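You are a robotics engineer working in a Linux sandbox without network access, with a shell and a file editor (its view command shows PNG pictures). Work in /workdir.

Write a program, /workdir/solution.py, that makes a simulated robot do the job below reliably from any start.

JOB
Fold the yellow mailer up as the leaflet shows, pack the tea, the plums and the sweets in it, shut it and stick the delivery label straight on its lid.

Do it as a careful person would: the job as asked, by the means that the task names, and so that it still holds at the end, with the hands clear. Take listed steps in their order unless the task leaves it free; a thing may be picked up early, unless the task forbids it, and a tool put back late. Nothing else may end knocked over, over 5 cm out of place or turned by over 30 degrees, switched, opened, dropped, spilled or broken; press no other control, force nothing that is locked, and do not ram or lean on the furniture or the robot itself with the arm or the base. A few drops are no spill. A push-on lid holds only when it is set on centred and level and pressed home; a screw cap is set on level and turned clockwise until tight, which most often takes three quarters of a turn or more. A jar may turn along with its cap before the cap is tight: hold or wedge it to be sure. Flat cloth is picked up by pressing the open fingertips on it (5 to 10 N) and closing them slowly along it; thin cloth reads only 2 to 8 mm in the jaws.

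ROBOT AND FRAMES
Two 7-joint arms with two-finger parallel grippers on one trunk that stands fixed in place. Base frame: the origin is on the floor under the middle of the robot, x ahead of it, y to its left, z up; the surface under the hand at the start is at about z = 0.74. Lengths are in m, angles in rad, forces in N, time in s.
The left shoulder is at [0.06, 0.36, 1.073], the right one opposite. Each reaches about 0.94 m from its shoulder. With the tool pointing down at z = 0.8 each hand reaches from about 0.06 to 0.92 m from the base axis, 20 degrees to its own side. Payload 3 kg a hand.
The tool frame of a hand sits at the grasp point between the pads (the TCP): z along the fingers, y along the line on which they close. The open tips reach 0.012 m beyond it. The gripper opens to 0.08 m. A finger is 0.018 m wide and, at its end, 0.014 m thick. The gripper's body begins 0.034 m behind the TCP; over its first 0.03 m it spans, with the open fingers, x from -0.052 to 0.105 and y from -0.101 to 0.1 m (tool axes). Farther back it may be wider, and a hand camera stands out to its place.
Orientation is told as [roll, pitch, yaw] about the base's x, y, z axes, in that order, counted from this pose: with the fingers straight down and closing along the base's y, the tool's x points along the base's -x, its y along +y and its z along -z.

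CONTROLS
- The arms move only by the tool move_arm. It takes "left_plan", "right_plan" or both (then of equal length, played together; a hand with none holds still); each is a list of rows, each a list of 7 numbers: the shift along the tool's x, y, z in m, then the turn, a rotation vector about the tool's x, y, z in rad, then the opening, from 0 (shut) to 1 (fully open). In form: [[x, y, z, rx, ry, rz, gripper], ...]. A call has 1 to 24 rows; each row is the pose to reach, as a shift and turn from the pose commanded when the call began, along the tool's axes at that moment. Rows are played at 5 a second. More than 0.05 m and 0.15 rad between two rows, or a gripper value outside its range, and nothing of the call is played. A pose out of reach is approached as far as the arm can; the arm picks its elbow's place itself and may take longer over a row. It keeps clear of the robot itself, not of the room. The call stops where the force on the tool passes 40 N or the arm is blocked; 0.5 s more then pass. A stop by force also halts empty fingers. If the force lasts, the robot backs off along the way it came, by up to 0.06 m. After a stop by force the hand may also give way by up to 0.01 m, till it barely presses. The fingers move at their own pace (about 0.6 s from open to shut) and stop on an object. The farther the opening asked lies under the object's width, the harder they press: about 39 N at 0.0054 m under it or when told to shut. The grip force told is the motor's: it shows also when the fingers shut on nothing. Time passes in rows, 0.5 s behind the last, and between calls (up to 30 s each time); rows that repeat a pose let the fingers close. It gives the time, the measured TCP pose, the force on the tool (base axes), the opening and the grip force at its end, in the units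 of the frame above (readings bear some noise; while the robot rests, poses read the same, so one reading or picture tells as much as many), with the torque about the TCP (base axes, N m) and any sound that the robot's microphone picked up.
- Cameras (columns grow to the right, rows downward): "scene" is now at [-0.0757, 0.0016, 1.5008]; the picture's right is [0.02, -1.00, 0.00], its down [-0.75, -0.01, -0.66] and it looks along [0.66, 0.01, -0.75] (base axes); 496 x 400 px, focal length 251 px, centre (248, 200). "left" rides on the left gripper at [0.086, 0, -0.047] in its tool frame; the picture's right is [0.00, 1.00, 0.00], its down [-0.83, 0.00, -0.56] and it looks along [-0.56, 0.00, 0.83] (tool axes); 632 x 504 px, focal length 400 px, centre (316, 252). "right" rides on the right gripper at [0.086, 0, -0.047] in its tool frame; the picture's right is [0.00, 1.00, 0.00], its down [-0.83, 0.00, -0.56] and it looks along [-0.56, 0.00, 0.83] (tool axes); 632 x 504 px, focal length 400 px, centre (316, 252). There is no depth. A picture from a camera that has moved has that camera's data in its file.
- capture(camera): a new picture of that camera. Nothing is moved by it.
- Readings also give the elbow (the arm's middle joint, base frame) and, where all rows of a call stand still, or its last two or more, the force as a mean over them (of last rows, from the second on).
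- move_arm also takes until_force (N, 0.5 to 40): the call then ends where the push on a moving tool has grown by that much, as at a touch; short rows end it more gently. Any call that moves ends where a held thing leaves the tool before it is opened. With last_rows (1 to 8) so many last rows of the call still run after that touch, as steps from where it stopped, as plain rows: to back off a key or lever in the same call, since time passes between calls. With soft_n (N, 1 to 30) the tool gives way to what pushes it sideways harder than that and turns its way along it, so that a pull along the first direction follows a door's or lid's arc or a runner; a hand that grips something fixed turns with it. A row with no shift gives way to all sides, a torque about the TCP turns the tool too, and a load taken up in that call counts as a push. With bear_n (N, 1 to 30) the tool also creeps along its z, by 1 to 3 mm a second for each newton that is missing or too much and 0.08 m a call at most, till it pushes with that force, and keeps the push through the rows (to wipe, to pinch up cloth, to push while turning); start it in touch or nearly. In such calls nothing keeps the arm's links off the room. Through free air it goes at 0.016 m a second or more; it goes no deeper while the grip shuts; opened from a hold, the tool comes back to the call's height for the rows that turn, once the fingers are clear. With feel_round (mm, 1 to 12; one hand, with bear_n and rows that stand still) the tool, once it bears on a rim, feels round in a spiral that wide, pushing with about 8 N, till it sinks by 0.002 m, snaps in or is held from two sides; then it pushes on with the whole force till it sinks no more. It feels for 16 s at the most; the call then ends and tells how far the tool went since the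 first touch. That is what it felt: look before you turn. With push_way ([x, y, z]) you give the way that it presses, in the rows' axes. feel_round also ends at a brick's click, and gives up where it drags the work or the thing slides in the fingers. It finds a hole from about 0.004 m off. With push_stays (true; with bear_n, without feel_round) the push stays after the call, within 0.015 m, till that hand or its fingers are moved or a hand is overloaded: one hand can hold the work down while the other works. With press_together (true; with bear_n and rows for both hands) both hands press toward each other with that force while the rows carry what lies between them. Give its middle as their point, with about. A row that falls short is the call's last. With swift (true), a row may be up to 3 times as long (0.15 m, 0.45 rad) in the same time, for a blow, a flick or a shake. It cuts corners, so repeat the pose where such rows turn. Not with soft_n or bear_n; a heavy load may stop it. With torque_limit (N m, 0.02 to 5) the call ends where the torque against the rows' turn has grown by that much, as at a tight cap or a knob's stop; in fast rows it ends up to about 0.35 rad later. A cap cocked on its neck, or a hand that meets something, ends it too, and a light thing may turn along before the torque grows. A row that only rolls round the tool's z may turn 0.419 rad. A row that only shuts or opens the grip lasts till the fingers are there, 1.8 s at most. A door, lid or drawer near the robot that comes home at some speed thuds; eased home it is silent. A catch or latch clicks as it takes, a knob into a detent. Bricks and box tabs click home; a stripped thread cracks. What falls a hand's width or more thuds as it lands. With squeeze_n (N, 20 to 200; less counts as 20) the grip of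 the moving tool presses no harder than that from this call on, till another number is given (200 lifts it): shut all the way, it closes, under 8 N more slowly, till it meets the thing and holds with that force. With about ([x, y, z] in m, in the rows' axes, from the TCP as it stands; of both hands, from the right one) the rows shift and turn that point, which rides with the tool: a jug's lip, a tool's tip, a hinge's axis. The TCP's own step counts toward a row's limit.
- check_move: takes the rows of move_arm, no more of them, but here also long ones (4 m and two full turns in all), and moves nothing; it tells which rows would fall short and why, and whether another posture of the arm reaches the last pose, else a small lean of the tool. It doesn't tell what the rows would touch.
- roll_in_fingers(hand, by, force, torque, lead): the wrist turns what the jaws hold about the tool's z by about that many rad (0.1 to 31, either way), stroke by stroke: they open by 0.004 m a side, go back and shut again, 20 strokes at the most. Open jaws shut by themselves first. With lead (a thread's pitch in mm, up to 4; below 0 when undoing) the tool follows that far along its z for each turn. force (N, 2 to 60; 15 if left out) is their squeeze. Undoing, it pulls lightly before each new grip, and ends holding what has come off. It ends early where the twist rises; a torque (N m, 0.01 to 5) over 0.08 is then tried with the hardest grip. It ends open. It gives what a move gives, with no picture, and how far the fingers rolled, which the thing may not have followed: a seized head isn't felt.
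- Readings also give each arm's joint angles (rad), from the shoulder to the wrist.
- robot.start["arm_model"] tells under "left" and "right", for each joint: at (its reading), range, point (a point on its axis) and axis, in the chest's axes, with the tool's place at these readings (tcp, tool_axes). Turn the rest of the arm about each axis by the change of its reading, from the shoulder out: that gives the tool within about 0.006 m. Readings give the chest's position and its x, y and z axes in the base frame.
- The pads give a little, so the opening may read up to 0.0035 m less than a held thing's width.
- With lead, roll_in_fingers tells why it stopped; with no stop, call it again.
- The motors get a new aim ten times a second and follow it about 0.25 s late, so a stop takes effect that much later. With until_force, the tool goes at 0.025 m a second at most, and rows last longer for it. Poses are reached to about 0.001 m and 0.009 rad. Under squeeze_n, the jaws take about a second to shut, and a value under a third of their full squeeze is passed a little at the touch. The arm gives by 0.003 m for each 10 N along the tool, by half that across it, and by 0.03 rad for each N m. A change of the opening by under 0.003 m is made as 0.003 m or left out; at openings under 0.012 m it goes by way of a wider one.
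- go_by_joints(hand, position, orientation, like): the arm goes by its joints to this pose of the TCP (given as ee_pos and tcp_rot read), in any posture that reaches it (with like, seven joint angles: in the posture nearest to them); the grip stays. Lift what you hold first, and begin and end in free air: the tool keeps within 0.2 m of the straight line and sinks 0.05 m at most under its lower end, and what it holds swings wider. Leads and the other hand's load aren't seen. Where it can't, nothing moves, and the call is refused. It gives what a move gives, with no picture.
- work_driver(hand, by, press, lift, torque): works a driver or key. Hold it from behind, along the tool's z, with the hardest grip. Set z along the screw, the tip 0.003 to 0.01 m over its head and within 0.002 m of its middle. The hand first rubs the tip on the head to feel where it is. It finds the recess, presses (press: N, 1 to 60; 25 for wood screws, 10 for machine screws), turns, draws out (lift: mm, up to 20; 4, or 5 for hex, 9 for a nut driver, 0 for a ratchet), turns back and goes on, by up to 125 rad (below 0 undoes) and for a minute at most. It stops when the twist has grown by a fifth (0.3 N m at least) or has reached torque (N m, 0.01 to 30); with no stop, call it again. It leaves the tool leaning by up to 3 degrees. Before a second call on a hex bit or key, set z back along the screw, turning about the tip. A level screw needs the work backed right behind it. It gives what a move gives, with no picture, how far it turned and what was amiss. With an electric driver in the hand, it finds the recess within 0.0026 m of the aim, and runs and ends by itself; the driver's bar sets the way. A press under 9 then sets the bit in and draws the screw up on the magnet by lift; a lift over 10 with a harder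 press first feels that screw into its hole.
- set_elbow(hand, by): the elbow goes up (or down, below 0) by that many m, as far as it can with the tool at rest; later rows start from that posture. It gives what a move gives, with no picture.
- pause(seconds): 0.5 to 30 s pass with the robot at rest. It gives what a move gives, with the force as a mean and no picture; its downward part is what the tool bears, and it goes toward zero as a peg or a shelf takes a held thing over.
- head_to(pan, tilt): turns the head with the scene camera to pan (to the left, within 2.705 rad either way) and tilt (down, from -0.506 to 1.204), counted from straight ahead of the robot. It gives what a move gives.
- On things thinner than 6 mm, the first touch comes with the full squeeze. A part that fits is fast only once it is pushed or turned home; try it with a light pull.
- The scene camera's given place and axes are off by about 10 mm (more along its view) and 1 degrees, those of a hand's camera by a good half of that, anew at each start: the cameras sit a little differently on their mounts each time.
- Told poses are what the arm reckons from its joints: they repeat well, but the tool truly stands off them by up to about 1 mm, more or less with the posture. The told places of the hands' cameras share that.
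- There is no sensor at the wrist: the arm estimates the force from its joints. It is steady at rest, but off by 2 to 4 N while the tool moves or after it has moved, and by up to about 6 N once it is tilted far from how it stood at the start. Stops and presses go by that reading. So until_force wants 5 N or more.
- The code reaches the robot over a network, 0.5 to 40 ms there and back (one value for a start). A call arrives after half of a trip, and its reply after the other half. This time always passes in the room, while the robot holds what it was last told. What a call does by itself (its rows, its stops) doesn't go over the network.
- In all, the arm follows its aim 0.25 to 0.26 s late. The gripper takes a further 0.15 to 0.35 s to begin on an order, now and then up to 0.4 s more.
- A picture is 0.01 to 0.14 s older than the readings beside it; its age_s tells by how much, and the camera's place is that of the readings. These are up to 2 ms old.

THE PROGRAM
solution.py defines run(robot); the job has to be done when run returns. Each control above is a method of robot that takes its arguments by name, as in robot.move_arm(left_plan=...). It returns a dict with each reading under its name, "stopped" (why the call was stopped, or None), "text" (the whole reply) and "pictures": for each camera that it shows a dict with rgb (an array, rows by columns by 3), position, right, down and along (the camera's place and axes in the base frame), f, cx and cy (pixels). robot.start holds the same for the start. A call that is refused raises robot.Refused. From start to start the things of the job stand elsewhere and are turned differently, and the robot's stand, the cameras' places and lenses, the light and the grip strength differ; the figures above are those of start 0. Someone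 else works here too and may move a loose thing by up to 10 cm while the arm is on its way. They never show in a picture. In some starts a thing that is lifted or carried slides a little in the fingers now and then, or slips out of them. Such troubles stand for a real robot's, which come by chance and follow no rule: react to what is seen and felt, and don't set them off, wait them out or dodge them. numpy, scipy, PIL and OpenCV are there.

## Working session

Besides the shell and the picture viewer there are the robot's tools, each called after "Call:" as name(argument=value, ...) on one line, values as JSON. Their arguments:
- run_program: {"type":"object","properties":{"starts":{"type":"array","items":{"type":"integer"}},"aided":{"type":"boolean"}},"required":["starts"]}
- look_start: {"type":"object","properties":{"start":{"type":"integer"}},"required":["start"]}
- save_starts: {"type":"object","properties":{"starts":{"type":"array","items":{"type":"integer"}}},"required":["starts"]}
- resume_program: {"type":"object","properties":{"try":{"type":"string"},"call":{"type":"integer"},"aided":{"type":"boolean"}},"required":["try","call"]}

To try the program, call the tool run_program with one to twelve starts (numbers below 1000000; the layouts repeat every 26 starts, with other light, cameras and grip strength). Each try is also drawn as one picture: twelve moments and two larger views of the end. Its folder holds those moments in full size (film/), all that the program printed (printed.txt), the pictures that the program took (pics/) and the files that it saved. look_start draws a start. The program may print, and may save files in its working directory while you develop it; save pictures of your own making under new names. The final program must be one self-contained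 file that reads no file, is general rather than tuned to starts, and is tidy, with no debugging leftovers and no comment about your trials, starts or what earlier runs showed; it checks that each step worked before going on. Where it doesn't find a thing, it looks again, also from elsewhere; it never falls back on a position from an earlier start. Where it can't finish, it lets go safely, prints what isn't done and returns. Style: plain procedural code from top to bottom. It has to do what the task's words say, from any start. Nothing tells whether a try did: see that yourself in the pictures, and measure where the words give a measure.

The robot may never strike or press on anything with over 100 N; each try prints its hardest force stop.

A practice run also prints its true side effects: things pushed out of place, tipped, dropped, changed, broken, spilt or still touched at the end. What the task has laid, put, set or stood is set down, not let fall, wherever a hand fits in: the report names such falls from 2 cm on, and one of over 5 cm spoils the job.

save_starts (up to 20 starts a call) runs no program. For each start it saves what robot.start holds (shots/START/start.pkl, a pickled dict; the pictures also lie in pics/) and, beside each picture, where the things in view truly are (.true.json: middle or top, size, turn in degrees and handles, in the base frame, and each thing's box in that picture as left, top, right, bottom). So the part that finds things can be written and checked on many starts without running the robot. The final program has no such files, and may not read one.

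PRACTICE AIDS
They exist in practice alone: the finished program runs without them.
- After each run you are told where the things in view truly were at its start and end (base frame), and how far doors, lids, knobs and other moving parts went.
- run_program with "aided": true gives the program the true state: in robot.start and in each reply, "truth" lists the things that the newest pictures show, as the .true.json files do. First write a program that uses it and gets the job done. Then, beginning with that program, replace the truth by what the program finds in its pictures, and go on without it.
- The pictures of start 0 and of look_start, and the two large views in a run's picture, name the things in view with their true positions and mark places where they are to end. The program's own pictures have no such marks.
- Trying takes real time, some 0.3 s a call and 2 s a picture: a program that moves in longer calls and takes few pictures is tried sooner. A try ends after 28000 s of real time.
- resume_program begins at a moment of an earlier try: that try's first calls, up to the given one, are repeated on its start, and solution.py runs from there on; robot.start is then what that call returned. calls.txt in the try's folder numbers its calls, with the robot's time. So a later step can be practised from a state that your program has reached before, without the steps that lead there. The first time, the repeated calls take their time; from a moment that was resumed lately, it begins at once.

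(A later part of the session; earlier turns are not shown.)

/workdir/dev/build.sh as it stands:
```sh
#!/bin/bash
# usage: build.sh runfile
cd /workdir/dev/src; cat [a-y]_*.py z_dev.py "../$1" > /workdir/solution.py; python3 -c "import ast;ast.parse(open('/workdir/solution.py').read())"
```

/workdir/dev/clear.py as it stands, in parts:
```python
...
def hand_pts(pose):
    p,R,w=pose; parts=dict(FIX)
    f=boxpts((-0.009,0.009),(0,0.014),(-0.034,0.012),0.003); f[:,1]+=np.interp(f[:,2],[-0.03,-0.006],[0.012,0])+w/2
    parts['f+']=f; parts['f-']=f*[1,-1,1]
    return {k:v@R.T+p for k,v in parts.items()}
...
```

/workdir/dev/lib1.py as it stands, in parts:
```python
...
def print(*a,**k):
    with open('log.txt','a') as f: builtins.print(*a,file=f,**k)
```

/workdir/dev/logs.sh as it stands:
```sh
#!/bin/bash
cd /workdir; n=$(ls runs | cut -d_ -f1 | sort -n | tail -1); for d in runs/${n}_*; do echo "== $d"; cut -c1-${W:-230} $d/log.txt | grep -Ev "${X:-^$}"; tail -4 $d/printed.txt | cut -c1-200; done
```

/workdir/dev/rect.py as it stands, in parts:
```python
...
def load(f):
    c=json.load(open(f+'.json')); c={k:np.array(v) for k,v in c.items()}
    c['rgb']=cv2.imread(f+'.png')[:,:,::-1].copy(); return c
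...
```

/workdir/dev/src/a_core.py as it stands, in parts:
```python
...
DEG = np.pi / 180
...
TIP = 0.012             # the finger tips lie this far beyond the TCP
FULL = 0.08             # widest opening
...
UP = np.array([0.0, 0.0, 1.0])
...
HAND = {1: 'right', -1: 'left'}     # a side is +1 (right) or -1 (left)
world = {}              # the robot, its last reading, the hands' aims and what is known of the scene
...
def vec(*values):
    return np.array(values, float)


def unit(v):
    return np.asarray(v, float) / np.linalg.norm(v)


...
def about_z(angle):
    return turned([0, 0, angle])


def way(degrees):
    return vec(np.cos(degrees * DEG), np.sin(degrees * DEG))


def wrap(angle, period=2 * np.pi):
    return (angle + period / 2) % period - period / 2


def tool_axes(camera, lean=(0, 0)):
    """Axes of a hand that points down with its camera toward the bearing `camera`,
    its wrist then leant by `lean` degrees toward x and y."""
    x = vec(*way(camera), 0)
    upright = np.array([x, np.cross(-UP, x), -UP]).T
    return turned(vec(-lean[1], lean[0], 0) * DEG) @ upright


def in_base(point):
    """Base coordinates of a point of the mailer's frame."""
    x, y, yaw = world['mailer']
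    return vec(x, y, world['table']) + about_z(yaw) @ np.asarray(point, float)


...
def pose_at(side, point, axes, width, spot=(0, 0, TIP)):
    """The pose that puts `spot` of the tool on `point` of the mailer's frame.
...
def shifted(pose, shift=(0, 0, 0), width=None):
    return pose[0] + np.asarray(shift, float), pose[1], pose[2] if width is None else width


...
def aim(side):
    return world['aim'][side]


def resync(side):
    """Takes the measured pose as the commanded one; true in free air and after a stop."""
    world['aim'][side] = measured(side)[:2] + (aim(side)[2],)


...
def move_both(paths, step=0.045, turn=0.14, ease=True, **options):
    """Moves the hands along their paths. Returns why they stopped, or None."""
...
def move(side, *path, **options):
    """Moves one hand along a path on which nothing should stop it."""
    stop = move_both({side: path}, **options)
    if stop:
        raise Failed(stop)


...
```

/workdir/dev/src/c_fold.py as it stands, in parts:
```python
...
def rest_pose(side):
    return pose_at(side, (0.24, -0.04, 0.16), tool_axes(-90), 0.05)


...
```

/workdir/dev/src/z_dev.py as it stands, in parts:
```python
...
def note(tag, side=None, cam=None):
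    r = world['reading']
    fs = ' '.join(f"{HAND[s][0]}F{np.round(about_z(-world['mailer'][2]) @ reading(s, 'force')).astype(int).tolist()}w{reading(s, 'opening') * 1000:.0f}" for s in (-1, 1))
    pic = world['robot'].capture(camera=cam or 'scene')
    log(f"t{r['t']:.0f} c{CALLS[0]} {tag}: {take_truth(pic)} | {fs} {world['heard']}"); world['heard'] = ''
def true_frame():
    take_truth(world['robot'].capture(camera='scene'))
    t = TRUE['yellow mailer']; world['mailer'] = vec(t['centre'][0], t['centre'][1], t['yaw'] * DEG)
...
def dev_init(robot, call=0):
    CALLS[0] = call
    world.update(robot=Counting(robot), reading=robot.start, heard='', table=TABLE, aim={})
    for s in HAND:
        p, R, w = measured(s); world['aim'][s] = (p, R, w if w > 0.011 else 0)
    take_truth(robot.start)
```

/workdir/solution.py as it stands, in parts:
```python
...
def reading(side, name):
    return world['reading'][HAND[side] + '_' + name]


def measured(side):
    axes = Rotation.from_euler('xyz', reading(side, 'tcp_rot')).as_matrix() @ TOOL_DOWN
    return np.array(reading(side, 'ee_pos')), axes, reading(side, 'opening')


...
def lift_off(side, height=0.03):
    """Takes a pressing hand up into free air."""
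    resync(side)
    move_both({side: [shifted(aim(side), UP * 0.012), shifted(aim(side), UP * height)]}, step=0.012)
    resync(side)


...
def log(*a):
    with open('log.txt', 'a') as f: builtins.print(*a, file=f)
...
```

Call:
run_program(starts=[7], aided=true)

```text
start 7: the program ran to its end; ended at 57 s after 121 calls; force stops 3, the hardest at 40 N; side effects: none; picture: runs/030_start7/film.png
truly, at the start (base frame, m): yellow mailer middle [0.483, -0.07, 0.741], turned -92.0 degrees; tea middle [0.6, 0.191, 0.752], turned 150.0 degrees; yellow mailer inside top [0.487, -0.07, 0.743], turned -92.0 degrees; plums middle [0.604, 0.305, 0.751], turned 93.0 degrees; sweets middle [0.434, 0.243, 0.749], turned 127.0 degrees; delivery label middle [0.54, -0.504, 0.815], turned -68.0 degrees; yellow mailer right lid wing middle [0.654, -0.186, 0.741], turned to 0.0 degrees (shut 90.0, open 0.0); yellow mailer right back ear middle [0.565, -0.193, 0.741], turned to 0.0 degrees (shut 90.0, open 0.0); yellow mailer lid middle [0.657, -0.076, 0.741], turned to -0.0 degrees (shut 90.0, open 0.0); yellow mailer back wall middle [0.571, -0.073, 0.741], turned to -0.0 degrees (shut 90.0, open 0.0); yellow mailer right outer wall middle [0.478, -0.199, 0.741], turned to -0.0 degrees (shut 90.0, open 0.0); yellow mailer tuck flap middle [0.74, -0.08, 0.741], turned to -0.0 degrees (shut 90.0, open 0.0); yellow mailer right inner wall middle [0.475, -0.266, 0.741], turned to 0.0 degrees (shut 90.0, open 0.0); yellow mailer left inner wall middle [0.491, 0.126, 0.741], turned to 0.0 degrees (shut 90.0, open 0.0); yellow mailer left lid wing middle [0.662, 0.033, 0.741], turned to 0.0 degrees (shut 90.0, open 0.0); yellow mailer left wall top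 middle [0.489, 0.093, 0.741], turned to 0.0 degrees (shut 90.0, open 0.0)
truly, at the end (base frame, m): yellow mailer middle [0.518, -0.067, 0.742], turned -92.0 degrees; tea middle [0.6, 0.191, 0.752], turned 150.0 degrees; yellow mailer inside top [0.522, -0.067, 0.743], turned -92.0 degrees; plums middle [0.604, 0.305, 0.751], turned 93.0 degrees; sweets middle [0.434, 0.243, 0.749], turned 127.0 degrees; delivery label middle [0.54, -0.504, 0.815], turned -68.0 degrees; yellow mailer left outer wall middle [0.523, 0.062, 0.742], turned to 0.0 degrees (shut 90.0, open 0.0); yellow mailer left wall top middle [0.524, 0.096, 0.742], turned to -0.0 degrees (shut 90.0, open 0.0); yellow mailer left front ear middle [0.436, 0.057, 0.742], turned to 0.0 degrees (shut 90.0, open 0.0); yellow mailer left inner wall middle [0.525, 0.129, 0.742], turned to -0.0 degrees (shut 90.0, open 0.0); yellow mailer right inner wall middle [0.512, -0.263, 0.742], turned to -0.0 degrees (shut 90.0, open 0.0); yellow mailer right wall top middle [0.513, -0.229, 0.742], turned to -0.0 degrees (shut 90.0, open 0.0); yellow mailer right outer wall middle [0.514, -0.196, 0.742], turned to 0.0 degrees (shut 90.0, open 0.0); yellow mailer left back ear middle [0.609, 0.051, 0.742], turned to 0.0 degrees (shut 90.0, open 0.0); yellow mailer front wall middle [0.431, -0.064, 0.742], turned to 0.0 degrees (shut 90.0, open 0.0); yellow mailer right front ear middle [0.428, -0.184, 0.742], turned to 0.0 degrees (shut 90.0, open 0.0)
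truly, parts that move: yellow mailer right lid wing turns from 90 (shut) to 0 (open) degrees: 0 at the start, 0 to 0 on the way, 0 at the end; yellow mailer right back ear turns from 90 (shut) to 0 (open) degrees: 0 at the start, 0 to 0 on the way, 0 at the end; yellow mailer lid turns from 90 (shut) to 0 (open) degrees: -0 at the start, -0 to -0 on the way, 0 at the end; yellow mailer back wall turns from 90 (shut) to 0 (open) degrees: -0 at the start, -0 to -0 on the way, -0 at the end; yellow mailer right outer wall turns from 90 (shut) to 0 (open) degrees: -0 at the start, -0 to -0 on the way, 0 at the end; yellow mailer tuck flap turns from 90 (shut) to 0 (open) degrees: -0 at the start, -0 to -0 on the way, -0 at the end; yellow mailer right inner wall turns from 90 (shut) to 0 (open) degrees: 0 at the start, 0 to 0 on the way, -0 at the end; yellow mailer left inner wall turns from 90 (shut) to 0 (open) degrees: 0 at the start, 0 to 0 on the way, -0 at the end
```

```bash
cd /workdir; W=400 dev/logs.sh
```

```text
== runs/030_start7
t8 c6 vert pressed: M[0.483, -0.07, 0.741]y-92t0 | lF[-2, 0, -2]w50 rF[2, 0, 8]w80 
    [-0.3, 0.47, 0.06] [ 0.503  -0.0709  0.7552]
t11 c8   moved: M[0.498, -0.069, 0.741]y-92t0 | lF[-2, 0, -2]w50 rF[1, -8, 17]w80 
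    [0.12, 0.22, 0.1] [ 0.5227 -0.0696  0.7552]
t13 c10   turned: M[0.498, -0.07, 0.741]y-91t0 | lF[-2, 0, -2]w50 rF[-1, -2, 11]w80 
    [-0.48, 0.3, -0.32] [ 0.5237 -0.0705  0.7553]
t20 c16 vert pressed: M[0.498, -0.07, 0.741]y-91t0 | lF[-2, 0, -1]w50 rF[5, -6, 23]w80 
    [-0.33, 0.27, 0.12] [ 0.5187 -0.0712  0.755 ]
   STOP 17 stopped in row 6 (right hand): the force on the tool passed its limit at 40 N (the readings are from after the stop); the commanded pose is now the me
t22 c18   moved: M[0.498, -0.07, 0.742]y-91t0 | lF[-2, -1, -2]w50 rF[0, 1, 0]w80 
    [-0.21, 0.21, 0.07] [ 0.5189 -0.0713  0.7552]
   STOP 19 stopped in row 9 (right hand): the force on the tool passed its limit at 40 N (the readings are from after the stop); the commanded pose is now the me
t24 c20   turned: M[0.499, -0.07, 0.742]y-91t0 | lF[-1, -1, -2]w50 rF[-1, 0, -1]w80 
    [-0.27, 0.04, 0.02] [ 0.5205 -0.07    0.7551]
t30 c26 tilt pressed: M[0.499, -0.07, 0.741]y-91t0 | lF[-1, -1, -2]w50 rF[4, -4, 14]w80 
    [-0.17, 0.42, 0.13] [ 0.5233 -0.0705  0.7571]
t33 c28   moved: M[0.51, -0.068, 0.741]y-92t0 | lF[-1, -1, -2]w50 rF[1, -10, 22]w80 
    [-0.42, 0.24, -0.11] [ 0.5411 -0.0686  0.7574]
t36 c30   turned: M[0.511, -0.068, 0.741]y-91t0 | lF[-1, -1, -2]w50 rF[-1, -2, 16]w80 
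    [-0.47, -0.01, -0.6] [ 0.5448 -0.0696  0.7571]
t42 c36 closed pressed: M[0.51, -0.069, 0.741]y-91t0 | lF[0, -1, -1]w50 rF[2, -4, 14]w0 
    [-0.34, 0.26, 0.1] [ 0.5296 -0.0692  0.7549]
   STOP 37 stopped in row 11 (right hand): the force on the tool passed its limit at 40 N (the readings are from after the stop); the commanded pose is now the m
t45 c38   moved: M[0.518, -0.067, 0.741]y-92t0 | lF[0, -1, -2]w50 rF[-1, 1, -1]w10 
    [-0.21, 0.11, -0.04] [ 0.5434 -0.0673  0.7553]
t48 c40   turned: M[0.518, -0.067, 0.741]y-92t0 | lF[0, -1, -2]w50 rF[3, -6, 17]w0 
    [-0.17, 0.21, -0.14] [ 0.5442 -0.0664  0.7552]
every row is in reach right hand would fall short: row 2 (row 2: the arm would meet the other arm; short by 0.056 m and 0.0 rad; no clear posture reaches the last pose from here; it does with the tool turned by [0.367, 0.367, 0.035] rad about the base axes)
```

```bash
cd /workdir; cat > /tmp/p.py <<'E'
import sys,pickle,re; sys.path.insert(0,'/workdir/dev')
from clear import *
D=pickle.load(open('runs/030_start7/probe.pkl','rb'))
out=[]
for L,a,b,t in D:
    m=re.search(r'row 2: ([^;]*); short by ([\d.]+) m and ([\d.]+)',t)
    if not m or 'row 1' in t:
        P=b; tag='free' if not m else 'row1'
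    else:
        P=(b[0]+unit(a[0]-b[0])*float(m.group(2)),b[1],b[2]); tag=m.group(1)[-9:]
    H=hand_pts(P); O=hand_pts(L); ds=[]
    for k,v in H.items():
        for n,u in O.items():
            ds.append((cKDTree(u).query(v)[0].min(),k,n))
    ds.sort()
    out.append((tag,ds[0][0],f"{tag} "+' '.join(f'{k}/{n} {d*1000:.0f}' for d,k,n in ds[:3])))
for i in range(3):
    print('--')
    for o in sorted(out[i*25:i*25+25],key=lambda o:o[1]): print(o[2])
E
python3 /tmp/p.py
```

```text
--
other arm body/cam 0 f+/cam 25 block/body 51
free body/body 0 wrist/wrist 0 body/cam 1
free body/wrist 0 f+/block 0 body/body 1
other arm block/body 0 body/body 0 body/f- 1
other arm block/wrist 0 block/body 0 body/body 0
other arm body/body 0 body/block 1 wrist/body 1
other arm body/body 0 f-/body 1 body/wrist 1
other arm body/f- 0 body/body 1 wrist/body 1
other arm body/body 0 block/body 0 wrist/wrist 1
free block/body 0 wrist/body 1 body/body 1
free body/body 1 body/block 1 body/wrist 1
other arm f-/body 1 body/body 1 wrist/wrist 1
other arm f+/cam 1 body/cam 1 block/body 14
other arm f-/body 1 body/wrist 1 body/body 1
free cam/body 1 body/block 1 cam/wrist 5
other arm body/body 1 block/body 2 f+/cam 2
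other arm body/body 1 body/wrist 1 block/body 2
other arm body/wrist 1 block/body 1 body/body 2
other arm body/body 1 f+/body 1 body/wrist 1
other arm body/body 1 body/f- 8 block/cam 17
other arm body/wrist 1 body/body 4 f+/body 20
free cam/body 2 cam/wrist 5 cam/block 8
other arm body/body 13 block/cam 24 f+/cam 29
other arm body/body 23 block/cam 30 block/body 40
other arm body/cam 38 f+/cam 46 block/body 53
--
other arm wrist/body 0 block/body 0 body/block 0
other arm body/body 0 f+/body 0 block/block 0
free body/block 0 body/body 0 block/block 1
free body/body 0 cam/block 1 f+/body 1
free f+/block 0 body/body 0 body/block 0
free body/body 0 block/body 0 body/block 1
other arm f+/f- 0 f+/body 1 body/body 1
free body/body 0 body/block 1 f-/f- 1
free body/f+ 0 block/body 0 body/body 0
other arm block/body 0 f-/block 1 block/wrist 1
other arm f+/body 0 body/body 1 body/wrist 1
other arm body/body 0 wrist/body 1 body/f+ 1
other arm f+/body 0 body/wrist 1 body/body 3
other arm f-/block 0 block/wrist 1 body/block 1
free wrist/body 0 body/body 1 body/wrist 1
free body/block 0 f+/body 1 block/body 1
free block/body 0 f-/block 1 f-/body 1
free f+/body 0 body/block 1 body/body 1
other arm body/wrist 1 f+/body 1 f+/block 1
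free body/body 1 f+/body 1 cam/wrist 4
other arm body/block 1 block/body 2 block/f- 23
other arm block/wrist 1 f-/block 3 body/block 15
other arm block/block 1 block/body 10 body/block 10
other arm body/block 13 block/body 14 block/f- 21
other arm body/body 31 f+/body 31 block/body 32
--
other arm body/wrist 0 body/body 1 f+/block 1
other arm body/body 0 cam/block 0 body/f+ 1
other arm block/body 0 body/block 1 wrist/body 4
free body/body 0 body/block 0 block/body 1
free body/body 0 f+/f+ 0 body/block 0
other arm block/body 0 body/f- 0 body/body 0
free body/body 0 f+/body 1 body/block 1
other arm cam/wrist 0 body/body 1 f+/body 4
other arm block/wrist 0 wrist/wrist 9 block/body 20
other arm body/body 0 block/body 0 wrist/body 9
other arm body/wrist 0 body/body 1 body/block 1
other arm body/body 0 body/block 1 f+/block 1
other arm body/f+ 0 body/body 1 f+/f+ 1
other arm block/f+ 0 body/block 0 body/body 0
other arm body/body 0 block/body 1 block/block 1
other arm body/wrist 0 block/body 1 body/body 1
other arm body/block 1 block/wrist 1 block/body 1
other arm body/wrist 1 f+/body 5 f+/wrist 24
other arm body/block 1 wrist/block 4 block/body 4
free block/body 1 wrist/body 3 body/body 8
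other arm body/block 1 block/body 1 wrist/body 5
other arm block/body 10 body/block 10 body/body 12
other arm body/block 15 wrist/block 17 block/block 17
other arm block/body 15 body/block 20 body/wrist 21
other arm wrist/body 21 block/body 21 body/body 23
```

```bash
cd /workdir; cat > /tmp/p.py <<'E'
import sys,pickle,re; sys.path.insert(0,'/workdir/dev')
from clear import *
D=pickle.load(open('runs/030_start7/probe.pkl','rb'))
R=[]
for L,a,b,t in D:
    m=re.search(r'row 2: ([^;]*); short by ([\d.]+) m and ([\d.]+)',t)
    P=b if not m else (b[0]+unit(a[0]-b[0])*float(m.group(2)),b[1],b[2])
    R.append((bool(m),L,P))
def seg(P,z0,z1): return P[0]+np.linspace(z0,z1,12)[:,None]*P[1][:,2]
res=[]
for z0 in np.arange(-0.04,-0.3,-0.02):
  for z1 in np.arange(z0,-0.34,-0.02):
    d=np.array([cKDTree(seg(L,z0,z1)).query(seg(P,z0,z1))[0].min() for m,L,P in R]); M=np.array([r[0] for r in R])
    res.append((d[M].std(),round(z0,2),round(z1,2),d[M].mean(),d[M].min(),d[M].max(),d[~M].min()))
for r in sorted(res)[:5]: print(np.round(r,4))
print(pickle.load(open('shots/7/start.pkl','rb'))['arm_model']['right'])
E
python3 /tmp/p.py; python3 - <<'E'
import pickle
d=pickle.load(open('/workdir/shots/7/start.pkl','rb')); print(d.keys()); print(d['text'][:100])
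E
```

```text
[ 0.0283 -0.1    -0.34    0.1191  0.0684  0.1991  0.0765]
[ 0.0284 -0.08   -0.32    0.1137  0.0602  0.1934  0.0669]
[ 0.0284 -0.1    -0.32    0.1191  0.0684  0.1991  0.0765]
[ 0.0284 -0.1    -0.28    0.1191  0.0684  0.1989  0.0765]
[ 0.0284 -0.1    -0.26    0.1191  0.0684  0.1989  0.0765]
{'at': [0.18029, 0.19426, 0.07854, 1.93766, -0.01815, 1.01055, 0.26616], 'range': [[-2.86234, 2.86234], [-1.72788, 1.72788], [-2.86234, 2.86234], [0.10472, 3.03687], [-2.86234, 2.86234], [-0.57596, 3.12414], [-3.64774, 2.07694]], 'point': [[0.06, -0.36, 0.0], [0.06, -0.36, 0.0], [0.12, -0.3491, 0.3101], [0.1983, -0.3282, 0.2942], [0.5547, -0.2323, 0.1599], [0.5547, -0.2323, 0.1599], [0.6395, -0.2091, 0.0528]], 'axis': [[0.0, 0.0, 1.0], [-0.1794, 0.9838, 0.0], [0.19, 0.0346, 0.9812], [-0.2545, 0.967, 0.0151], [0.817, 0.2233, -0.5317], [-0.2638, 0.9646, -0.0002], [-0.0004, -0.0003, -1.0]], 'slides': [False, False, False, False, False, False, False], 'tcp': [0.6395, -0.2092, -0.0472], 'tool_axes': [[-1.0, -0.0009, 0.0004], [-0.0009, 1.0, -0.0003], [-0.0004, -0.0003, -1.0]]}
dict_keys(['stopped', 'text', 't', 'left_ee_pos', 'left_tcp_rot', 'left_force', 'left_moment', 'left_opening', 'left_grip_force', 'left_joint angles', 'left_elbow', 'right_ee_pos', 'right_tcp_rot', 'right_force', 'right_moment', 'right_opening', 'right_grip_force', 'right_joint angles', 'right_elbow', 'chest position', 'chest axes', 'head pan, tilt', 'pictures', 'arm_model'])
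t: 0.0
left_ee_pos: [0.5622, 0.2962, 1.0471]
left_tcp_rot: [0.0, 0.0, 0.002]
left_force: [0.0, 0.0, 
```

```bash
cd /workdir; python3 - <<'E'
import pickle,collections,re
D=pickle.load(open('runs/030_start7/probe.pkl','rb'))
c=collections.Counter(re.sub(r'-?\d+\.\d+','#',d[3]) for d in D)
for k,v in c.items(): print(v,k)
import numpy as np
for L,a,b,t in D[:25]:
    m=re.search(r'short by ([\d.]+) m and ([\d.]+)',t)
    print(np.round(b[0]-L[0],3), np.round(-b[1][:,2],2), m.groups() if m else None)
E
```

```text
21 every row is in reach
42 right hand would fall short: row 2 (row 2: the arm would meet the other arm; short by # m and # rad; no clear posture reaches the last pose from here; it does with the tool turned by [#, #, #] rad about the base axes)
12 right hand would fall short: row 2 (row 2: the arm would meet the other arm; short by # m and # rad; no clear posture reaches the last pose from here)
[ 0.115 -0.006 -0.005] [-0.17 -0.55  0.82] None
[-0.021 -0.003  0.025] [ 0.17 -0.25  0.95] ('0.056', '0.0')
[-0.044 -0.005  0.053] [ 0.02 -0.44  0.9 ] ('0.093', '0.0')
[-0.095 -0.002  0.008] [-0.02 -0.18  0.98] ('0.068', '0.0')
[-0.055 -0.002  0.018] [ 0.13 -0.16  0.98] ('0.062', '0.0')
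[ 0.062 -0.007  0.022] [ 0.23 -0.56  0.8 ] None
[ 0.008 -0.001 -0.027] [ 0.24 -0.1   0.97] ('0.064', '0.0')
[ 0.032 -0.004  0.069] [ 0.14 -0.37  0.92] ('0.095', '0.0')
[-0.114 -0.004  0.036] [-0.02 -0.32  0.95] ('0.054', '0.0')
[-0.061 -0.006  0.059] [ 0.05 -0.5   0.87] ('0.077', '0.0')
[-0.089 -0.004  0.057] [ 0.13 -0.31  0.94] ('0.051', '0.0')
[-0.078 -0.005  0.055] [ 0.15 -0.4   0.9 ] ('0.031', '0.0')
[ 0.097 -0.     0.065] [ 0.18 -0.05  0.98] ('0.106', '0.0')
[-0.129 -0.003  0.037] [-0.12 -0.28  0.95] ('0.108', '0.0')
[-0.075 -0.006  0.035] [-0.11 -0.49  0.87] ('0.049', '0.0')
[-0.088 -0.006  0.016] [ 0.23 -0.47  0.85] None
[-0.123 -0.003  0.04 ] [ 0.05 -0.26  0.97] ('0.066', '0.0')
[ 0.103 -0.006  0.037] [ 0.16 -0.53  0.83] None
[ 0.085 -0.005 -0.034] [-0.14 -0.45  0.88] ('0.018', '0.0')
[-0.034 -0.006 -0.004] [-0.17 -0.48  0.86] None
[-0.129 -0.001 -0.009] [-0.05 -0.11  0.99] ('0.08', '0.0')
[ 0.033 -0.003  0.005] [-0.2  -0.25  0.95] ('0.054', '0.0')
[ 0.096 -0.005  0.035] [-0.04 -0.39  0.92] None
[ 0.011 -0.006 -0.018] [-0.08 -0.47  0.88] ('0.03', '0.0')
[-0.112 -0.002 -0.01 ] [-0.13 -0.15  0.98] ('0.073', '0.0')
```

```bash
cd /workdir/dev; cat > r2.py <<'E'

def run(robot):
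    import pickle
    dev_init(robot); true_frame()
    move_both({s: [rest_pose(s)] for s in HAND})
    m = world['mailer']
    def carry(places, force=8):
        line = -world['mailer'][2] / DEG - 90 - sum(wrap(b[2] - a[2]) for a, b in zip([world['mailer']] + places, places)) / DEG / 2
        pts = {s: vec(0, 0.015, 0) + s * 0.11 * vec(*way(line), 0) for s in HAND}
        ax = {s: about_z(-90 * DEG) @ (tool_axes(0, (12, 0)) * vec(s, 1, 1)[:, None] * vec(1, s, 1)) for s in HAND}
        at = lambda s, z: (in_base(pts[s] + UP * z) - ax[s][:, 2] * TIP, ax[s], 0)
        move_both({s: [at(s, 0.09), at(s, 0.02)] for s in HAND}); [resync(s) for s in HAND]
        move_both({s: [at(s, 0.007)] for s in HAND}, step=0.005)
        move_both({s: [aim(s)] * 6 for s in HAND}, bear_n=force); note('pressed')
        [resync(s) for s in HAND]
        for pl in places:
            world['mailer'] = pl
            move_both({s: [aim(s)] + [(vec(*at(s, 0)[0][:2], aim(s)[0][2]), ax[s], 0)] for s in HAND}, step=0.006, ease=False, bear_n=force)
            [resync(s) for s in HAND]
            note('drag %s' % (pl / vec(1, 1, DEG)))
        move_both({s: [shifted(aim(s), UP * 0.08)] for s in HAND}); true_frame()
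    carry([m + vec(0, 0, -15 * DEG) * k for k in (1, 2, 3)])
    m = world['mailer']
    carry([m + vec(-0.02, 0.01, 20 * DEG) * k for k in (1, 2)], 5)
    rng = np.random.default_rng(1); data = []
    world['mailer'] = vec(0.5, 0.0, -90 * DEG)
    move_both({s: [pose_at(s, (0.25, 0, 0.22), tool_axes(-90), FULL)] for s in HAND})
    for cam, lean in [(-90, (0, 0)), (0, (19, 0)), (0, (0, 0))]:
        move(-1, pose_at(-1, (0.04, 0, 0.2), tool_axes(cam, lean), FULL)); resync(-1); resync(1)
        for k in range(7):
            axes = tool_axes(rng.choice([-90, 0, 0]), (rng.uniform(0, 10), rng.uniform(-10, 10)))
            y, z = rng.uniform(-0.16, 0.16), 0.2 + rng.uniform(-0.04, 0.08)
            a, b = pose_at(1, (0.22, y, z), axes, FULL), pose_at(1, (-0.04, y, z), axes, FULL)
            move_both({1: [a]}); resync(1)
            move_both({1: [b]}, step=0.015, ease=False); r = world['reading']; resync(1)
            data.append({k: v for k, v in r.items() if k != 'pictures'})
            move_both({1: [a]}); resync(1)
    pickle.dump((data, robot.start['arm_model']), open('probe.pkl', 'wb'))
E
./build.sh r2.py
```

```text
(no output)
```

Call:
run_program(starts=[7], aided=true)

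```text
start 7: the program crashed; ended at 93 s after 48 calls; force stops 3, the hardest at 53 N; side effects: none; picture: runs/031_start7/film.png
truly, at the start (base frame, m): yellow mailer middle [0.483, -0.07, 0.741], turned -92.0 degrees; tea middle [0.6, 0.191, 0.752], turned 150.0 degrees; yellow mailer inside top [0.487, -0.07, 0.743], turned -92.0 degrees; plums middle [0.604, 0.305, 0.751], turned 93.0 degrees; sweets middle [0.434, 0.243, 0.749], turned 127.0 degrees; delivery label middle [0.54, -0.504, 0.815], turned -68.0 degrees; yellow mailer right lid wing middle [0.654, -0.186, 0.741], turned to 0.0 degrees (shut 90.0, open 0.0); yellow mailer right back ear middle [0.565, -0.193, 0.741], turned to 0.0 degrees (shut 90.0, open 0.0); yellow mailer lid middle [0.657, -0.076, 0.741], turned to -0.0 degrees (shut 90.0, open 0.0); yellow mailer back wall middle [0.571, -0.073, 0.741], turned to -0.0 degrees (shut 90.0, open 0.0); yellow mailer right outer wall middle [0.478, -0.199, 0.741], turned to -0.0 degrees (shut 90.0, open 0.0); yellow mailer tuck flap middle [0.74, -0.08, 0.741], turned to -0.0 degrees (shut 90.0, open 0.0); yellow mailer right inner wall middle [0.475, -0.266, 0.741], turned to 0.0 degrees (shut 90.0, open 0.0); yellow mailer left inner wall middle [0.491, 0.126, 0.741], turned to 0.0 degrees (shut 90.0, open 0.0); yellow mailer left lid wing middle [0.662, 0.033, 0.741], turned to 0.0 degrees (shut 90.0, open 0.0); yellow mailer left wall top middle [0.489, 0.093, 0.741], turned to 0.0 degrees (shut 90.0, open 0.0)
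truly, at the end (base frame, m): yellow mailer middle [0.428, -0.057, 0.742], turned -103.0 degrees; tea middle [0.6, 0.191, 0.752], turned 150.0 degrees; yellow mailer inside top [0.432, -0.058, 0.743], turned -103.0 degrees; plums middle [0.604, 0.305, 0.751], turned 93.0 degrees; sweets middle [0.434, 0.243, 0.749], turned 127.0 degrees; delivery label middle [0.54, -0.504, 0.815], turned -68.0 degrees; yellow mailer right back ear middle [0.486, -0.193, 0.742], turned to 0.0 degrees (shut 90.0, open 0.0); yellow mailer right lid wing middle [0.575, -0.202, 0.742], turned to 0.0 degrees (shut 90.0, open 0.0); yellow mailer left wall top middle [0.464, 0.102, 0.742], turned to 0.1 degrees (shut 90.0, open 0.0); yellow mailer left back ear middle [0.539, 0.041, 0.742], turned to 0.0 degrees (shut 90.0, open 0.0); yellow mailer left outer wall middle [0.457, 0.069, 0.742], turned to 0.0 degrees (shut 90.0, open 0.0); yellow mailer left inner wall middle [0.471, 0.134, 0.742], turned to -0.0 degrees (shut 90.0, open 0.0); yellow mailer right outer wall middle [0.4, -0.183, 0.742], turned to 0.0 degrees (shut 90.0, open 0.0); yellow mailer right wall top middle [0.392, -0.216, 0.742], turned to 0.0 degrees (shut 90.0, open 0.0); yellow mailer right inner wall middle [0.385, -0.248, 0.742], turned to -0.0 degrees (shut 90.0, open 0.0); yellow mailer back wall middle [0.514, -0.076, 0.742], turned to -0.0 degrees (shut 90.0, open 0.0)
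truly, parts that move: yellow mailer right lid wing turns from 90 (shut) to 0 (open) degrees: 0 at the start, 0 to 0 on the way, 0 at the end; yellow mailer right back ear turns from 90 (shut) to 0 (open) degrees: 0 at the start, 0 to 0 on the way, 0 at the end; yellow mailer lid turns from 90 (shut) to 0 (open) degrees: -0 at the start, -0 to -0 on the way, 0 at the end; yellow mailer back wall turns from 90 (shut) to 0 (open) degrees: -0 at the start, -0 to -0 on the way, -0 at the end; yellow mailer right outer wall turns from 90 (shut) to 0 (open) degrees: -0 at the start, -0 to -0 on the way, 0 at the end; yellow mailer tuck flap turns from 90 (shut) to 0 (open) degrees: -0 at the start, -0 to -0 on the way, 0 at the end; yellow mailer right inner wall turns from 90 (shut) to 0 (open) degrees: 0 at the start, 0 to 0 on the way, -0 at the end; yellow mailer left inner wall turns from 90 (shut) to 0 (open) degrees: 0 at the start, 0 to 0 on the way, -0 at the end
Traceback (most recent call last):
  File "solution.py", line 611, in run
    move(-1, pose_at(-1, (0.04, 0, 0.2), tool_axes(cam, lean), FULL)); resync(-1); resync(1)
    ~~~~^^^^^^^^^^^^^^^^^^^^^^^^^^^^^^^^^^^^^^^^^^^^^^^^^^^^^^^^^^^^^
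  File "solution.py", line 177, in move
    raise Failed(stop)
<run_path>.Failed: the left hand fell short
```

```bash
cd /workdir; W=170 dev/logs.sh
```

```text
== runs/031_start7
t9 c6 pressed: M[0.483, -0.07, 0.741]y-92t0 | lF[-1, -2, 8]w0 rF[2, -1, 6]w0 
t11 c8 drag [   0.483   -0.07  -107.   ]: M[0.483, -0.072, 0.741]y-103t0 | lF[2, -3, 7]w0 rF[-7, 6, 10]w0 
t12 c10 drag [   0.483   -0.07  -122.   ]: M[0.479, -0.073, 0.741]y-114t0 | lF[2, -3, 8]w0 rF[-6, 4, 8]w0 
t14 c12 drag [   0.483   -0.07  -137.   ]: M[0.478, -0.072, 0.741]y-125t0 | lF[1, -5, 6]w0 rF[-6, 4, 8]w0 
t20 c18 pressed: M[0.478, -0.072, 0.741]y-125t0 | lF[-1, -2, 4]w0 rF[0, 0, 7]w0 
t23 c20 drag [   0.458   -0.062 -105.   ]: M[0.451, -0.064, 0.741]y-115t0 | lF[4, 4, 7]w0 rF[-4, 0, 6]w0 
t26 c22 drag [  0.438  -0.052 -85.   ]: M[0.428, -0.057, 0.741]y-103t0 | lF[4, 5, 7]w0 rF[-2, 0, 5]w0 
   TEXT 28 right hand out of reach, approached as far as the arm can: row 18 (row 18: the arm would meet the other arm; short by 0.014 m and 0.0 rad)
   STOP 31 stopped in row 12 (right hand): the force on the tool passed its limit at 53 N (the readings are from after the stop) (hand on the other arm); the com
   TEXT 34 right hand out of reach, approached as far as the arm can: row 13 (row 13: the arm would meet the other arm; short by 0.008 m and 0.0 rad)
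   TEXT 37 right hand out of reach, approached as far as the arm can: row 14 (row 14: the arm would meet the other arm; short by 0.014 m and 0.0 rad)
   TEXT 40 right hand out of reach, approached as far as the arm can: row 14 (row 14: the arm would meet the other arm; short by 0.005 m and 0.0 rad)
   STOP 43 stopped in row 17 (right hand): the force on the tool passed its limit at 47 N (the readings are from after the stop) (hand on the other arm); the com
   STOP 46 stopped in row 14 (right hand): the force on the tool passed its limit at 50 N (the readings are from after the stop) (hand on the other arm); the com
    ~~~~^^^^^^^^^^^^^^^^^^^^^^^^^^^^^^^^^^^^^^^^^^^^^^^^^^^^^^^^^^^^^
  File "solution.py", line 177, in move
    raise Failed(stop)
<run_path>.Failed: the left hand fell short
```

```bash
cd /workdir/dev
cat > r2.py <<'E'

def run(robot):
    import pickle
    dev_init(robot); true_frame()
    move_both({s: [rest_pose(s)] for s in HAND})
    for w, step, depth in [(0, 0.008, 0.003), (FULL, 0.008, 0.003), (0, 0.003, 0.003)]:
        axes = tool_axes(-90)
        move(1, pose_at(1, (0, 0, 0.05), axes, w), pose_at(1, (0, 0, 0.012), axes, w)); resync(1)
        move(1, pose_at(1, (0, 0, 0.003 - depth), axes, w), step=0.001)
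        for d in [(0.04, 0, 0), (-0.04, 0, 0), (0, -0.04, 0), (0, 0.04, 0)]:
            m0, p0 = world['mailer'], measured(1)[0]
            move_both({1: [shifted(aim(1), d)]}, step=step, ease=False); f = reading(1, 'force'); p1 = measured(1)[0]
            true_frame(); log(w, step, 'hand', (p1 - p0) * 1000, 'blank', (world['mailer'] - m0)[:2] * 1000, f)
        lift_off(1, 0.05)
    rng = np.random.default_rng(1); data = []
    world['mailer'] = vec(0.5, 0.0, -90 * DEG)
    far = pose_at(1, (0.25, 0, 0.22), tool_axes(-90), FULL)
    move_both({1: [far]})
    for cam, lean in [(-90, (0, 0)), (0, (19, 0)), (0, (0, 0))]:
        move_both({1: [far]}); resync(1)
        move_both({-1: [pose_at(-1, (0.04, 0, 0.2), tool_axes(cam, lean), FULL)]}); resync(-1); resync(1)
        for k in range(8):
            axes = tool_axes(rng.choice([-90, 0, 0]), (rng.uniform(0, 10), rng.uniform(-10, 10)))
            y, z = rng.uniform(-0.18, 0.18), 0.2 + rng.uniform(-0.04, 0.08)
            a, b = pose_at(1, (0.22, y, z), axes, FULL), pose_at(1, (-0.04, y, z), axes, FULL)
            move_both({1: [a]}); resync(1)
            move_both({1: [b]}, step=0.012, ease=False); r = world['reading']; resync(1)
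            data.append({k: v for k, v in r.items() if k != 'pictures'})
            pickle.dump((data, robot.start['arm_model']), open('probe.pkl', 'wb'))
            move_both({1: [a]}); resync(1)
E
./build.sh r2.py
```

```text
(no output)
```

Call:
run_program(starts=[7], aided=true)

```text
start 7: the program ran to its end; ended at 277 s after 114 calls; force stops 4, the hardest at 53 N; side effects: none; picture: runs/032_start7/film.png
truly, at the start (base frame, m): yellow mailer middle [0.483, -0.07, 0.741], turned -92.0 degrees; tea middle [0.6, 0.191, 0.752], turned 150.0 degrees; yellow mailer inside top [0.487, -0.07, 0.743], turned -92.0 degrees; plums middle [0.604, 0.305, 0.751], turned 93.0 degrees; sweets middle [0.434, 0.243, 0.749], turned 127.0 degrees; delivery label middle [0.54, -0.504, 0.815], turned -68.0 degrees; yellow mailer right lid wing middle [0.654, -0.186, 0.741], turned to 0.0 degrees (shut 90.0, open 0.0); yellow mailer right back ear middle [0.565, -0.193, 0.741], turned to 0.0 degrees (shut 90.0, open 0.0); yellow mailer lid middle [0.657, -0.076, 0.741], turned to -0.0 degrees (shut 90.0, open 0.0); yellow mailer back wall middle [0.571, -0.073, 0.741], turned to -0.0 degrees (shut 90.0, open 0.0); yellow mailer right outer wall middle [0.478, -0.199, 0.741], turned to -0.0 degrees (shut 90.0, open 0.0); yellow mailer tuck flap middle [0.74, -0.08, 0.741], turned to -0.0 degrees (shut 90.0, open 0.0); yellow mailer right inner wall middle [0.475, -0.266, 0.741], turned to 0.0 degrees (shut 90.0, open 0.0); yellow mailer left inner wall middle [0.491, 0.126, 0.741], turned to 0.0 degrees (shut 90.0, open 0.0); yellow mailer left lid wing middle [0.662, 0.033, 0.741], turned to 0.0 degrees (shut 90.0, open 0.0); yellow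 mailer left wall top middle [0.489, 0.093, 0.741], turned to 0.0 degrees (shut 90.0, open 0.0)
truly, at the end (base frame, m): yellow mailer middle [0.464, -0.082, 0.742], turned -91.0 degrees; tea middle [0.6, 0.191, 0.752], turned 150.0 degrees; yellow mailer inside top [0.468, -0.083, 0.743], turned -91.0 degrees; plums middle [0.604, 0.305, 0.751], turned 93.0 degrees; sweets middle [0.434, 0.243, 0.749], turned 127.0 degrees; delivery label middle [0.54, -0.504, 0.815], turned -68.0 degrees; yellow mailer right back ear middle [0.548, -0.205, 0.742], turned to 0.0 degrees (shut 90.0, open 0.0); yellow mailer right outer wall middle [0.461, -0.211, 0.742], turned to 0.0 degrees (shut 90.0, open 0.0); yellow mailer left outer wall middle [0.466, 0.047, 0.742], turned to 0.0 degrees (shut 90.0, open 0.0); yellow mailer right wall top middle [0.46, -0.245, 0.742], turned to 0.0 degrees (shut 90.0, open 0.0); yellow mailer left wall top middle [0.467, 0.08, 0.742], turned to 0.0 degrees (shut 90.0, open 0.0); yellow mailer left back ear middle [0.553, 0.036, 0.742], turned to 0.0 degrees (shut 90.0, open 0.0); yellow mailer left inner wall middle [0.468, 0.114, 0.742], turned to -0.0 degrees (shut 90.0, open 0.0); yellow mailer right inner wall middle [0.46, -0.279, 0.742], turned to -0.0 degrees (shut 90.0, open 0.0); yellow mailer right lid wing middle [0.637, -0.196, 0.742], turned to 0.0 degrees (shut 90.0, open 0.0); yellow mailer back wall middle [0.552, -0.084, 0.742], turned to -0.0 degrees (shut 90.0, open 0.0)
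truly, parts that move: yellow mailer right lid wing turns from 90 (shut) to 0 (open) degrees: 0 at the start, 0 to 0 on the way, 0 at the end; yellow mailer right back ear turns from 90 (shut) to 0 (open) degrees: 0 at the start, 0 to 0 on the way, 0 at the end; yellow mailer lid turns from 90 (shut) to 0 (open) degrees: -0 at the start, -0 to -0 on the way, 0 at the end; yellow mailer back wall turns from 90 (shut) to 0 (open) degrees: -0 at the start, -0 to -0 on the way, -0 at the end; yellow mailer right outer wall turns from 90 (shut) to 0 (open) degrees: -0 at the start, -0 to -0 on the way, 0 at the end; yellow mailer tuck flap turns from 90 (shut) to 0 (open) degrees: -0 at the start, -0 to -0 on the way, -0 at the end; yellow mailer right inner wall turns from 90 (shut) to 0 (open) degrees: 0 at the start, 0 to 0 on the way, -0 at the end; yellow mailer left inner wall turns from 90 (shut) to 0 (open) degrees: 0 at the start, 0 to 0 on the way, -0 at the end
```

```bash
cd /workdir; W=130 X='TEXT|other arm' dev/logs.sh
```

```text
== runs/032_start7
0 0.008 hand [38.9 -0.7  0.2] blank [22.  1.] [-6.3, -0.9, 8.5]
0 0.008 hand [-36.5  -0.3   0.1] blank [-33.   1.] [4.9, 0.7, 5.9]
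0 0.008 hand [ -2.  -38.6   0. ] blank [ -1. -35.] [-0.4, 4.7, 8.5]
0 0.008 hand [ 0.1 37.7 -0.2] blank [ 1. 34.] [-0.1, -4.8, 9.9]
0.08 0.008 hand [39.3 -0.2  0.1] blank [22.  0.] [-2.6, 1.0, 9.4]
0.08 0.008 hand [-37.3  -0.9  -0.1] blank [-27.   0.] [5.5, 1.3, 4.8]
0.08 0.008 hand [ -1.8 -38.4  -0.1] blank [ -1. -24.] [-1.1, 5.2, 6.8]
0.08 0.008 hand [ 0.3 38.5 -0.1] blank [ 0. 13.] [0.2, -3.9, 7.4]
0 0.003 hand [38.7 -0.5  0.1] blank [30.  1.] [-5.8, 1.0, 10.7]
0 0.003 hand [-36.4   0.2   0.1] blank [-33.   1.] [7.1, -0.4, 8.3]
0 0.003 hand [ -2.1 -38.3  -0.3] blank [  0. -34.] [-1.9, 6.5, 10.4]
0 0.003 hand [-0.4 36.7  0.4] blank [ 1. 29.] [1.2, -7.1, 11.8]
   STOP 43 stopped in row 14 (right hand): the force on the tool passed its limit at 52 N (the readings are from after the stop) (
   STOP 55 stopped in row 20 (right hand): the force on the tool passed its limit at 49 N (the readings are from after the stop) (
   STOP 58 stopped in row 17 (right hand): the force on the tool passed its limit at 53 N (the readings are from after the stop) (
   STOP 101 stopped in row 17 (left hand): the force on the tool passed its limit at 52 N (the readings are from after the stop) (
```

```bash
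cd /workdir; cat > dev/arm.py <<'E'
import pickle,numpy as np
from scipy.spatial.transform import Rotation as Rot
AM=pickle.load(open('/workdir/shots/7/start.pkl','rb'))['arm_model']
def fk(h,q):
    m=AM[h]; R=np.eye(3); t=np.zeros(3); P=[];A=[]
    for i in range(7):
        p=R@np.array(m['point'][i])+t; a=R@np.array(m['axis'][i]); a/=np.linalg.norm(a); P.append(p); A.append(a)
        T=Rot.from_rotvec(a*(q[i]-m['at'][i])).as_matrix(); R=T@R; t=T@(t-p)+p
    o=np.array([0,0,1.073])
    return np.array(P)+o,np.array(A),R@np.array(m['tcp'])+t+o,R
E
cat > /tmp/p.py <<'E'
import sys,pickle,re; sys.path.insert(0,'/workdir/dev')
from arm import *
from scipy.spatial import cKDTree
np.set_printoptions(precision=3,suppress=True,linewidth=200)
D,_=pickle.load(open('runs/032_start7/probe.pkl','rb'))
def seg(a,b): return np.linspace(a,b,25)
def parts(h,r):
    P,A,tcp,R=fk(h,r[h+'_joint angles']); z=A[6]
    return {'fore':seg(P[3],P[4]),'W':P[4][None],'l6':seg(P[4],tcp-0.207*z),'l7':seg(tcp-0.207*z,tcp-0.1*z),'F':(tcp-0.1*z)[None],'hand':seg(tcp-0.1*z,tcp)}
names=[('fore','fore'),('W','W'),('l6','l6'),('l7','l7'),('fore','l7'),('fore','F'),('l6','F'),('fore','hand'),('hand','hand')]
print(names)
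for r in D:
    a,b=parts('left',r),parts('right',r)
    d=lambda u,v:cKDTree(u).query(v)[0].min()
    tag='HIT ' if r['stopped'] else 'meet' if 'meet' in r['text'] else 'free'
    print(tag,np.array([min(d(a[u],b[v]),d(a[v],b[u])) for u,v in names]))
E
python3 /tmp/p.py
```

```text
[('fore', 'fore'), ('W', 'W'), ('l6', 'l6'), ('l7', 'l7'), ('fore', 'l7'), ('fore', 'F'), ('l6', 'F'), ('fore', 'hand'), ('hand', 'hand')]
meet [0.251 0.251 0.224 0.248 0.23  0.259 0.207 0.246 0.16 ]
HIT  [0.314 0.314 0.237 0.273 0.229 0.233 0.2   0.233 0.149]
meet [0.28  0.28  0.203 0.289 0.186 0.187 0.17  0.187 0.14 ]
meet [0.263 0.263 0.176 0.269 0.175 0.194 0.162 0.194 0.165]
meet [0.277 0.277 0.192 0.256 0.186 0.195 0.16  0.195 0.135]
HIT  [0.306 0.306 0.275 0.264 0.256 0.256 0.214 0.256 0.118]
HIT  [0.319 0.319 0.237 0.221 0.252 0.263 0.188 0.263 0.131]
meet [0.322 0.322 0.278 0.31  0.246 0.246 0.228 0.245 0.162]
free [0.263 0.263 0.188 0.293 0.169 0.171 0.151 0.171 0.184]
meet [0.319 0.319 0.244 0.287 0.215 0.215 0.186 0.215 0.169]
meet [0.266 0.266 0.187 0.288 0.16  0.16  0.141 0.16  0.167]
meet [0.268 0.268 0.189 0.28  0.16  0.16  0.138 0.16  0.153]
free [0.3   0.3   0.283 0.293 0.257 0.257 0.229 0.257 0.149]
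free [0.277 0.281 0.203 0.31  0.183 0.184 0.169 0.184 0.204]
free [0.261 0.261 0.182 0.267 0.157 0.158 0.128 0.158 0.136]
free [0.254 0.254 0.167 0.245 0.159 0.165 0.12  0.165 0.147]
meet [0.264 0.264 0.186 0.307 0.179 0.189 0.176 0.189 0.195]
free [0.289 0.289 0.274 0.285 0.258 0.259 0.228 0.259 0.148]
meet [0.309 0.309 0.24  0.218 0.26  0.287 0.205 0.262 0.145]
HIT  [0.294 0.294 0.202 0.235 0.204 0.218 0.165 0.218 0.117]
meet [0.246 0.246 0.174 0.274 0.174 0.204 0.172 0.204 0.194]
meet [0.242 0.242 0.167 0.218 0.17  0.2   0.144 0.2   0.085]
free [0.259 0.259 0.233 0.268 0.228 0.235 0.202 0.235 0.134]
meet [0.284 0.284 0.195 0.206 0.205 0.224 0.152 0.224 0.087]
```

```bash
cd /workdir; cat > /tmp/p2.py <<'E'
import sys,pickle,re; sys.path.insert(0,'/workdir/dev')
from arm import *
np.set_printoptions(precision=3,suppress=True,linewidth=200)
D,_=pickle.load(open('runs/032_start7/probe.pkl','rb'))
r=D[2]
for h in ('left','right'):
    P,A,tcp,R=fk(h,r[h+'_joint angles']); print(h,tcp,r[h+'_ee_pos'],A[6],P[4],P[6],r[h+'_elbow'],P[3],r[h+'_joint angles'])
E
python3 /tmp/p2.py; sed -i 's/z=A\[6\]/z=R@np.array([0,0,-1.])/' /tmp/p.py;  python3 /tmp/p.py
```

```text
left [0.505 0.056 0.949] [0.5046, 0.0555, 0.9485] [0.007 0.053 0.999] [0.433 0.115 1.153] [0.506 0.061 1.049] [0.169, 0.3021, 1.3761] [0.168 0.302 1.376] [0.286, 0.134, 0.305, 2.257, 0.012, 0.733, 0.595]
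right [ 0.439 -0.053  1.006] [0.4388, -0.0527, 1.0065] [-0.017  0.128 -0.992] [ 0.408 -0.16   1.202] [ 0.44  -0.066  1.105] [0.224, -0.4841, 1.3268] [ 0.224 -0.484  1.327] [-1.049, 0.693, 1.773, 2.368, -0.71, 0.979, 1.173]
[('fore', 'fore'), ('W', 'W'), ('l6', 'l6'), ('l7', 'l7'), ('fore', 'l7'), ('fore', 'F'), ('l6', 'F'), ('fore', 'hand'), ('hand', 'hand')]
meet [0.251 0.251 0.145 0.145 0.164 0.184 0.174 0.184 0.152]
HIT  [0.314 0.314 0.185 0.165 0.229 0.233 0.187 0.233 0.148]
meet [0.28  0.28  0.169 0.146 0.186 0.187 0.156 0.187 0.13 ]
meet [0.263 0.263 0.173 0.173 0.175 0.194 0.191 0.194 0.165]
meet [0.277 0.277 0.165 0.148 0.186 0.195 0.178 0.195 0.135]
HIT  [0.306 0.306 0.2   0.156 0.242 0.256 0.183 0.256 0.116]
HIT  [0.319 0.319 0.201 0.168 0.252 0.263 0.201 0.263 0.138]
meet [0.322 0.322 0.227 0.187 0.246 0.246 0.196 0.245 0.153]
free [0.263 0.263 0.188 0.211 0.169 0.171 0.171 0.171 0.183]
meet [0.319 0.319 0.245 0.219 0.215 0.215 0.215 0.215 0.169]
meet [0.266 0.266 0.187 0.192 0.16  0.16  0.16  0.16  0.164]
meet [0.268 0.268 0.189 0.183 0.16  0.16  0.16  0.16  0.15 ]
free [0.3   0.3   0.234 0.185 0.257 0.257 0.202 0.257 0.143]
free [0.277 0.281 0.203 0.233 0.183 0.184 0.184 0.184 0.202]
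free [0.261 0.261 0.182 0.178 0.158 0.158 0.158 0.158 0.134]
free [0.254 0.254 0.17  0.168 0.159 0.165 0.165 0.165 0.147]
meet [0.264 0.264 0.184 0.191 0.179 0.189 0.188 0.189 0.19 ]
free [0.289 0.289 0.188 0.163 0.204 0.236 0.178 0.236 0.143]
meet [0.309 0.309 0.177 0.16  0.225 0.227 0.179 0.227 0.148]
HIT  [0.294 0.294 0.174 0.145 0.204 0.218 0.189 0.218 0.118]
meet [0.246 0.246 0.174 0.2   0.174 0.205 0.205 0.205 0.194]
meet [0.242 0.242 0.097 0.089 0.17  0.2   0.14  0.2   0.085]
free [0.259 0.259 0.147 0.135 0.179 0.213 0.155 0.213 0.129]
meet [0.284 0.284 0.148 0.118 0.205 0.224 0.162 0.224 0.09 ]
```

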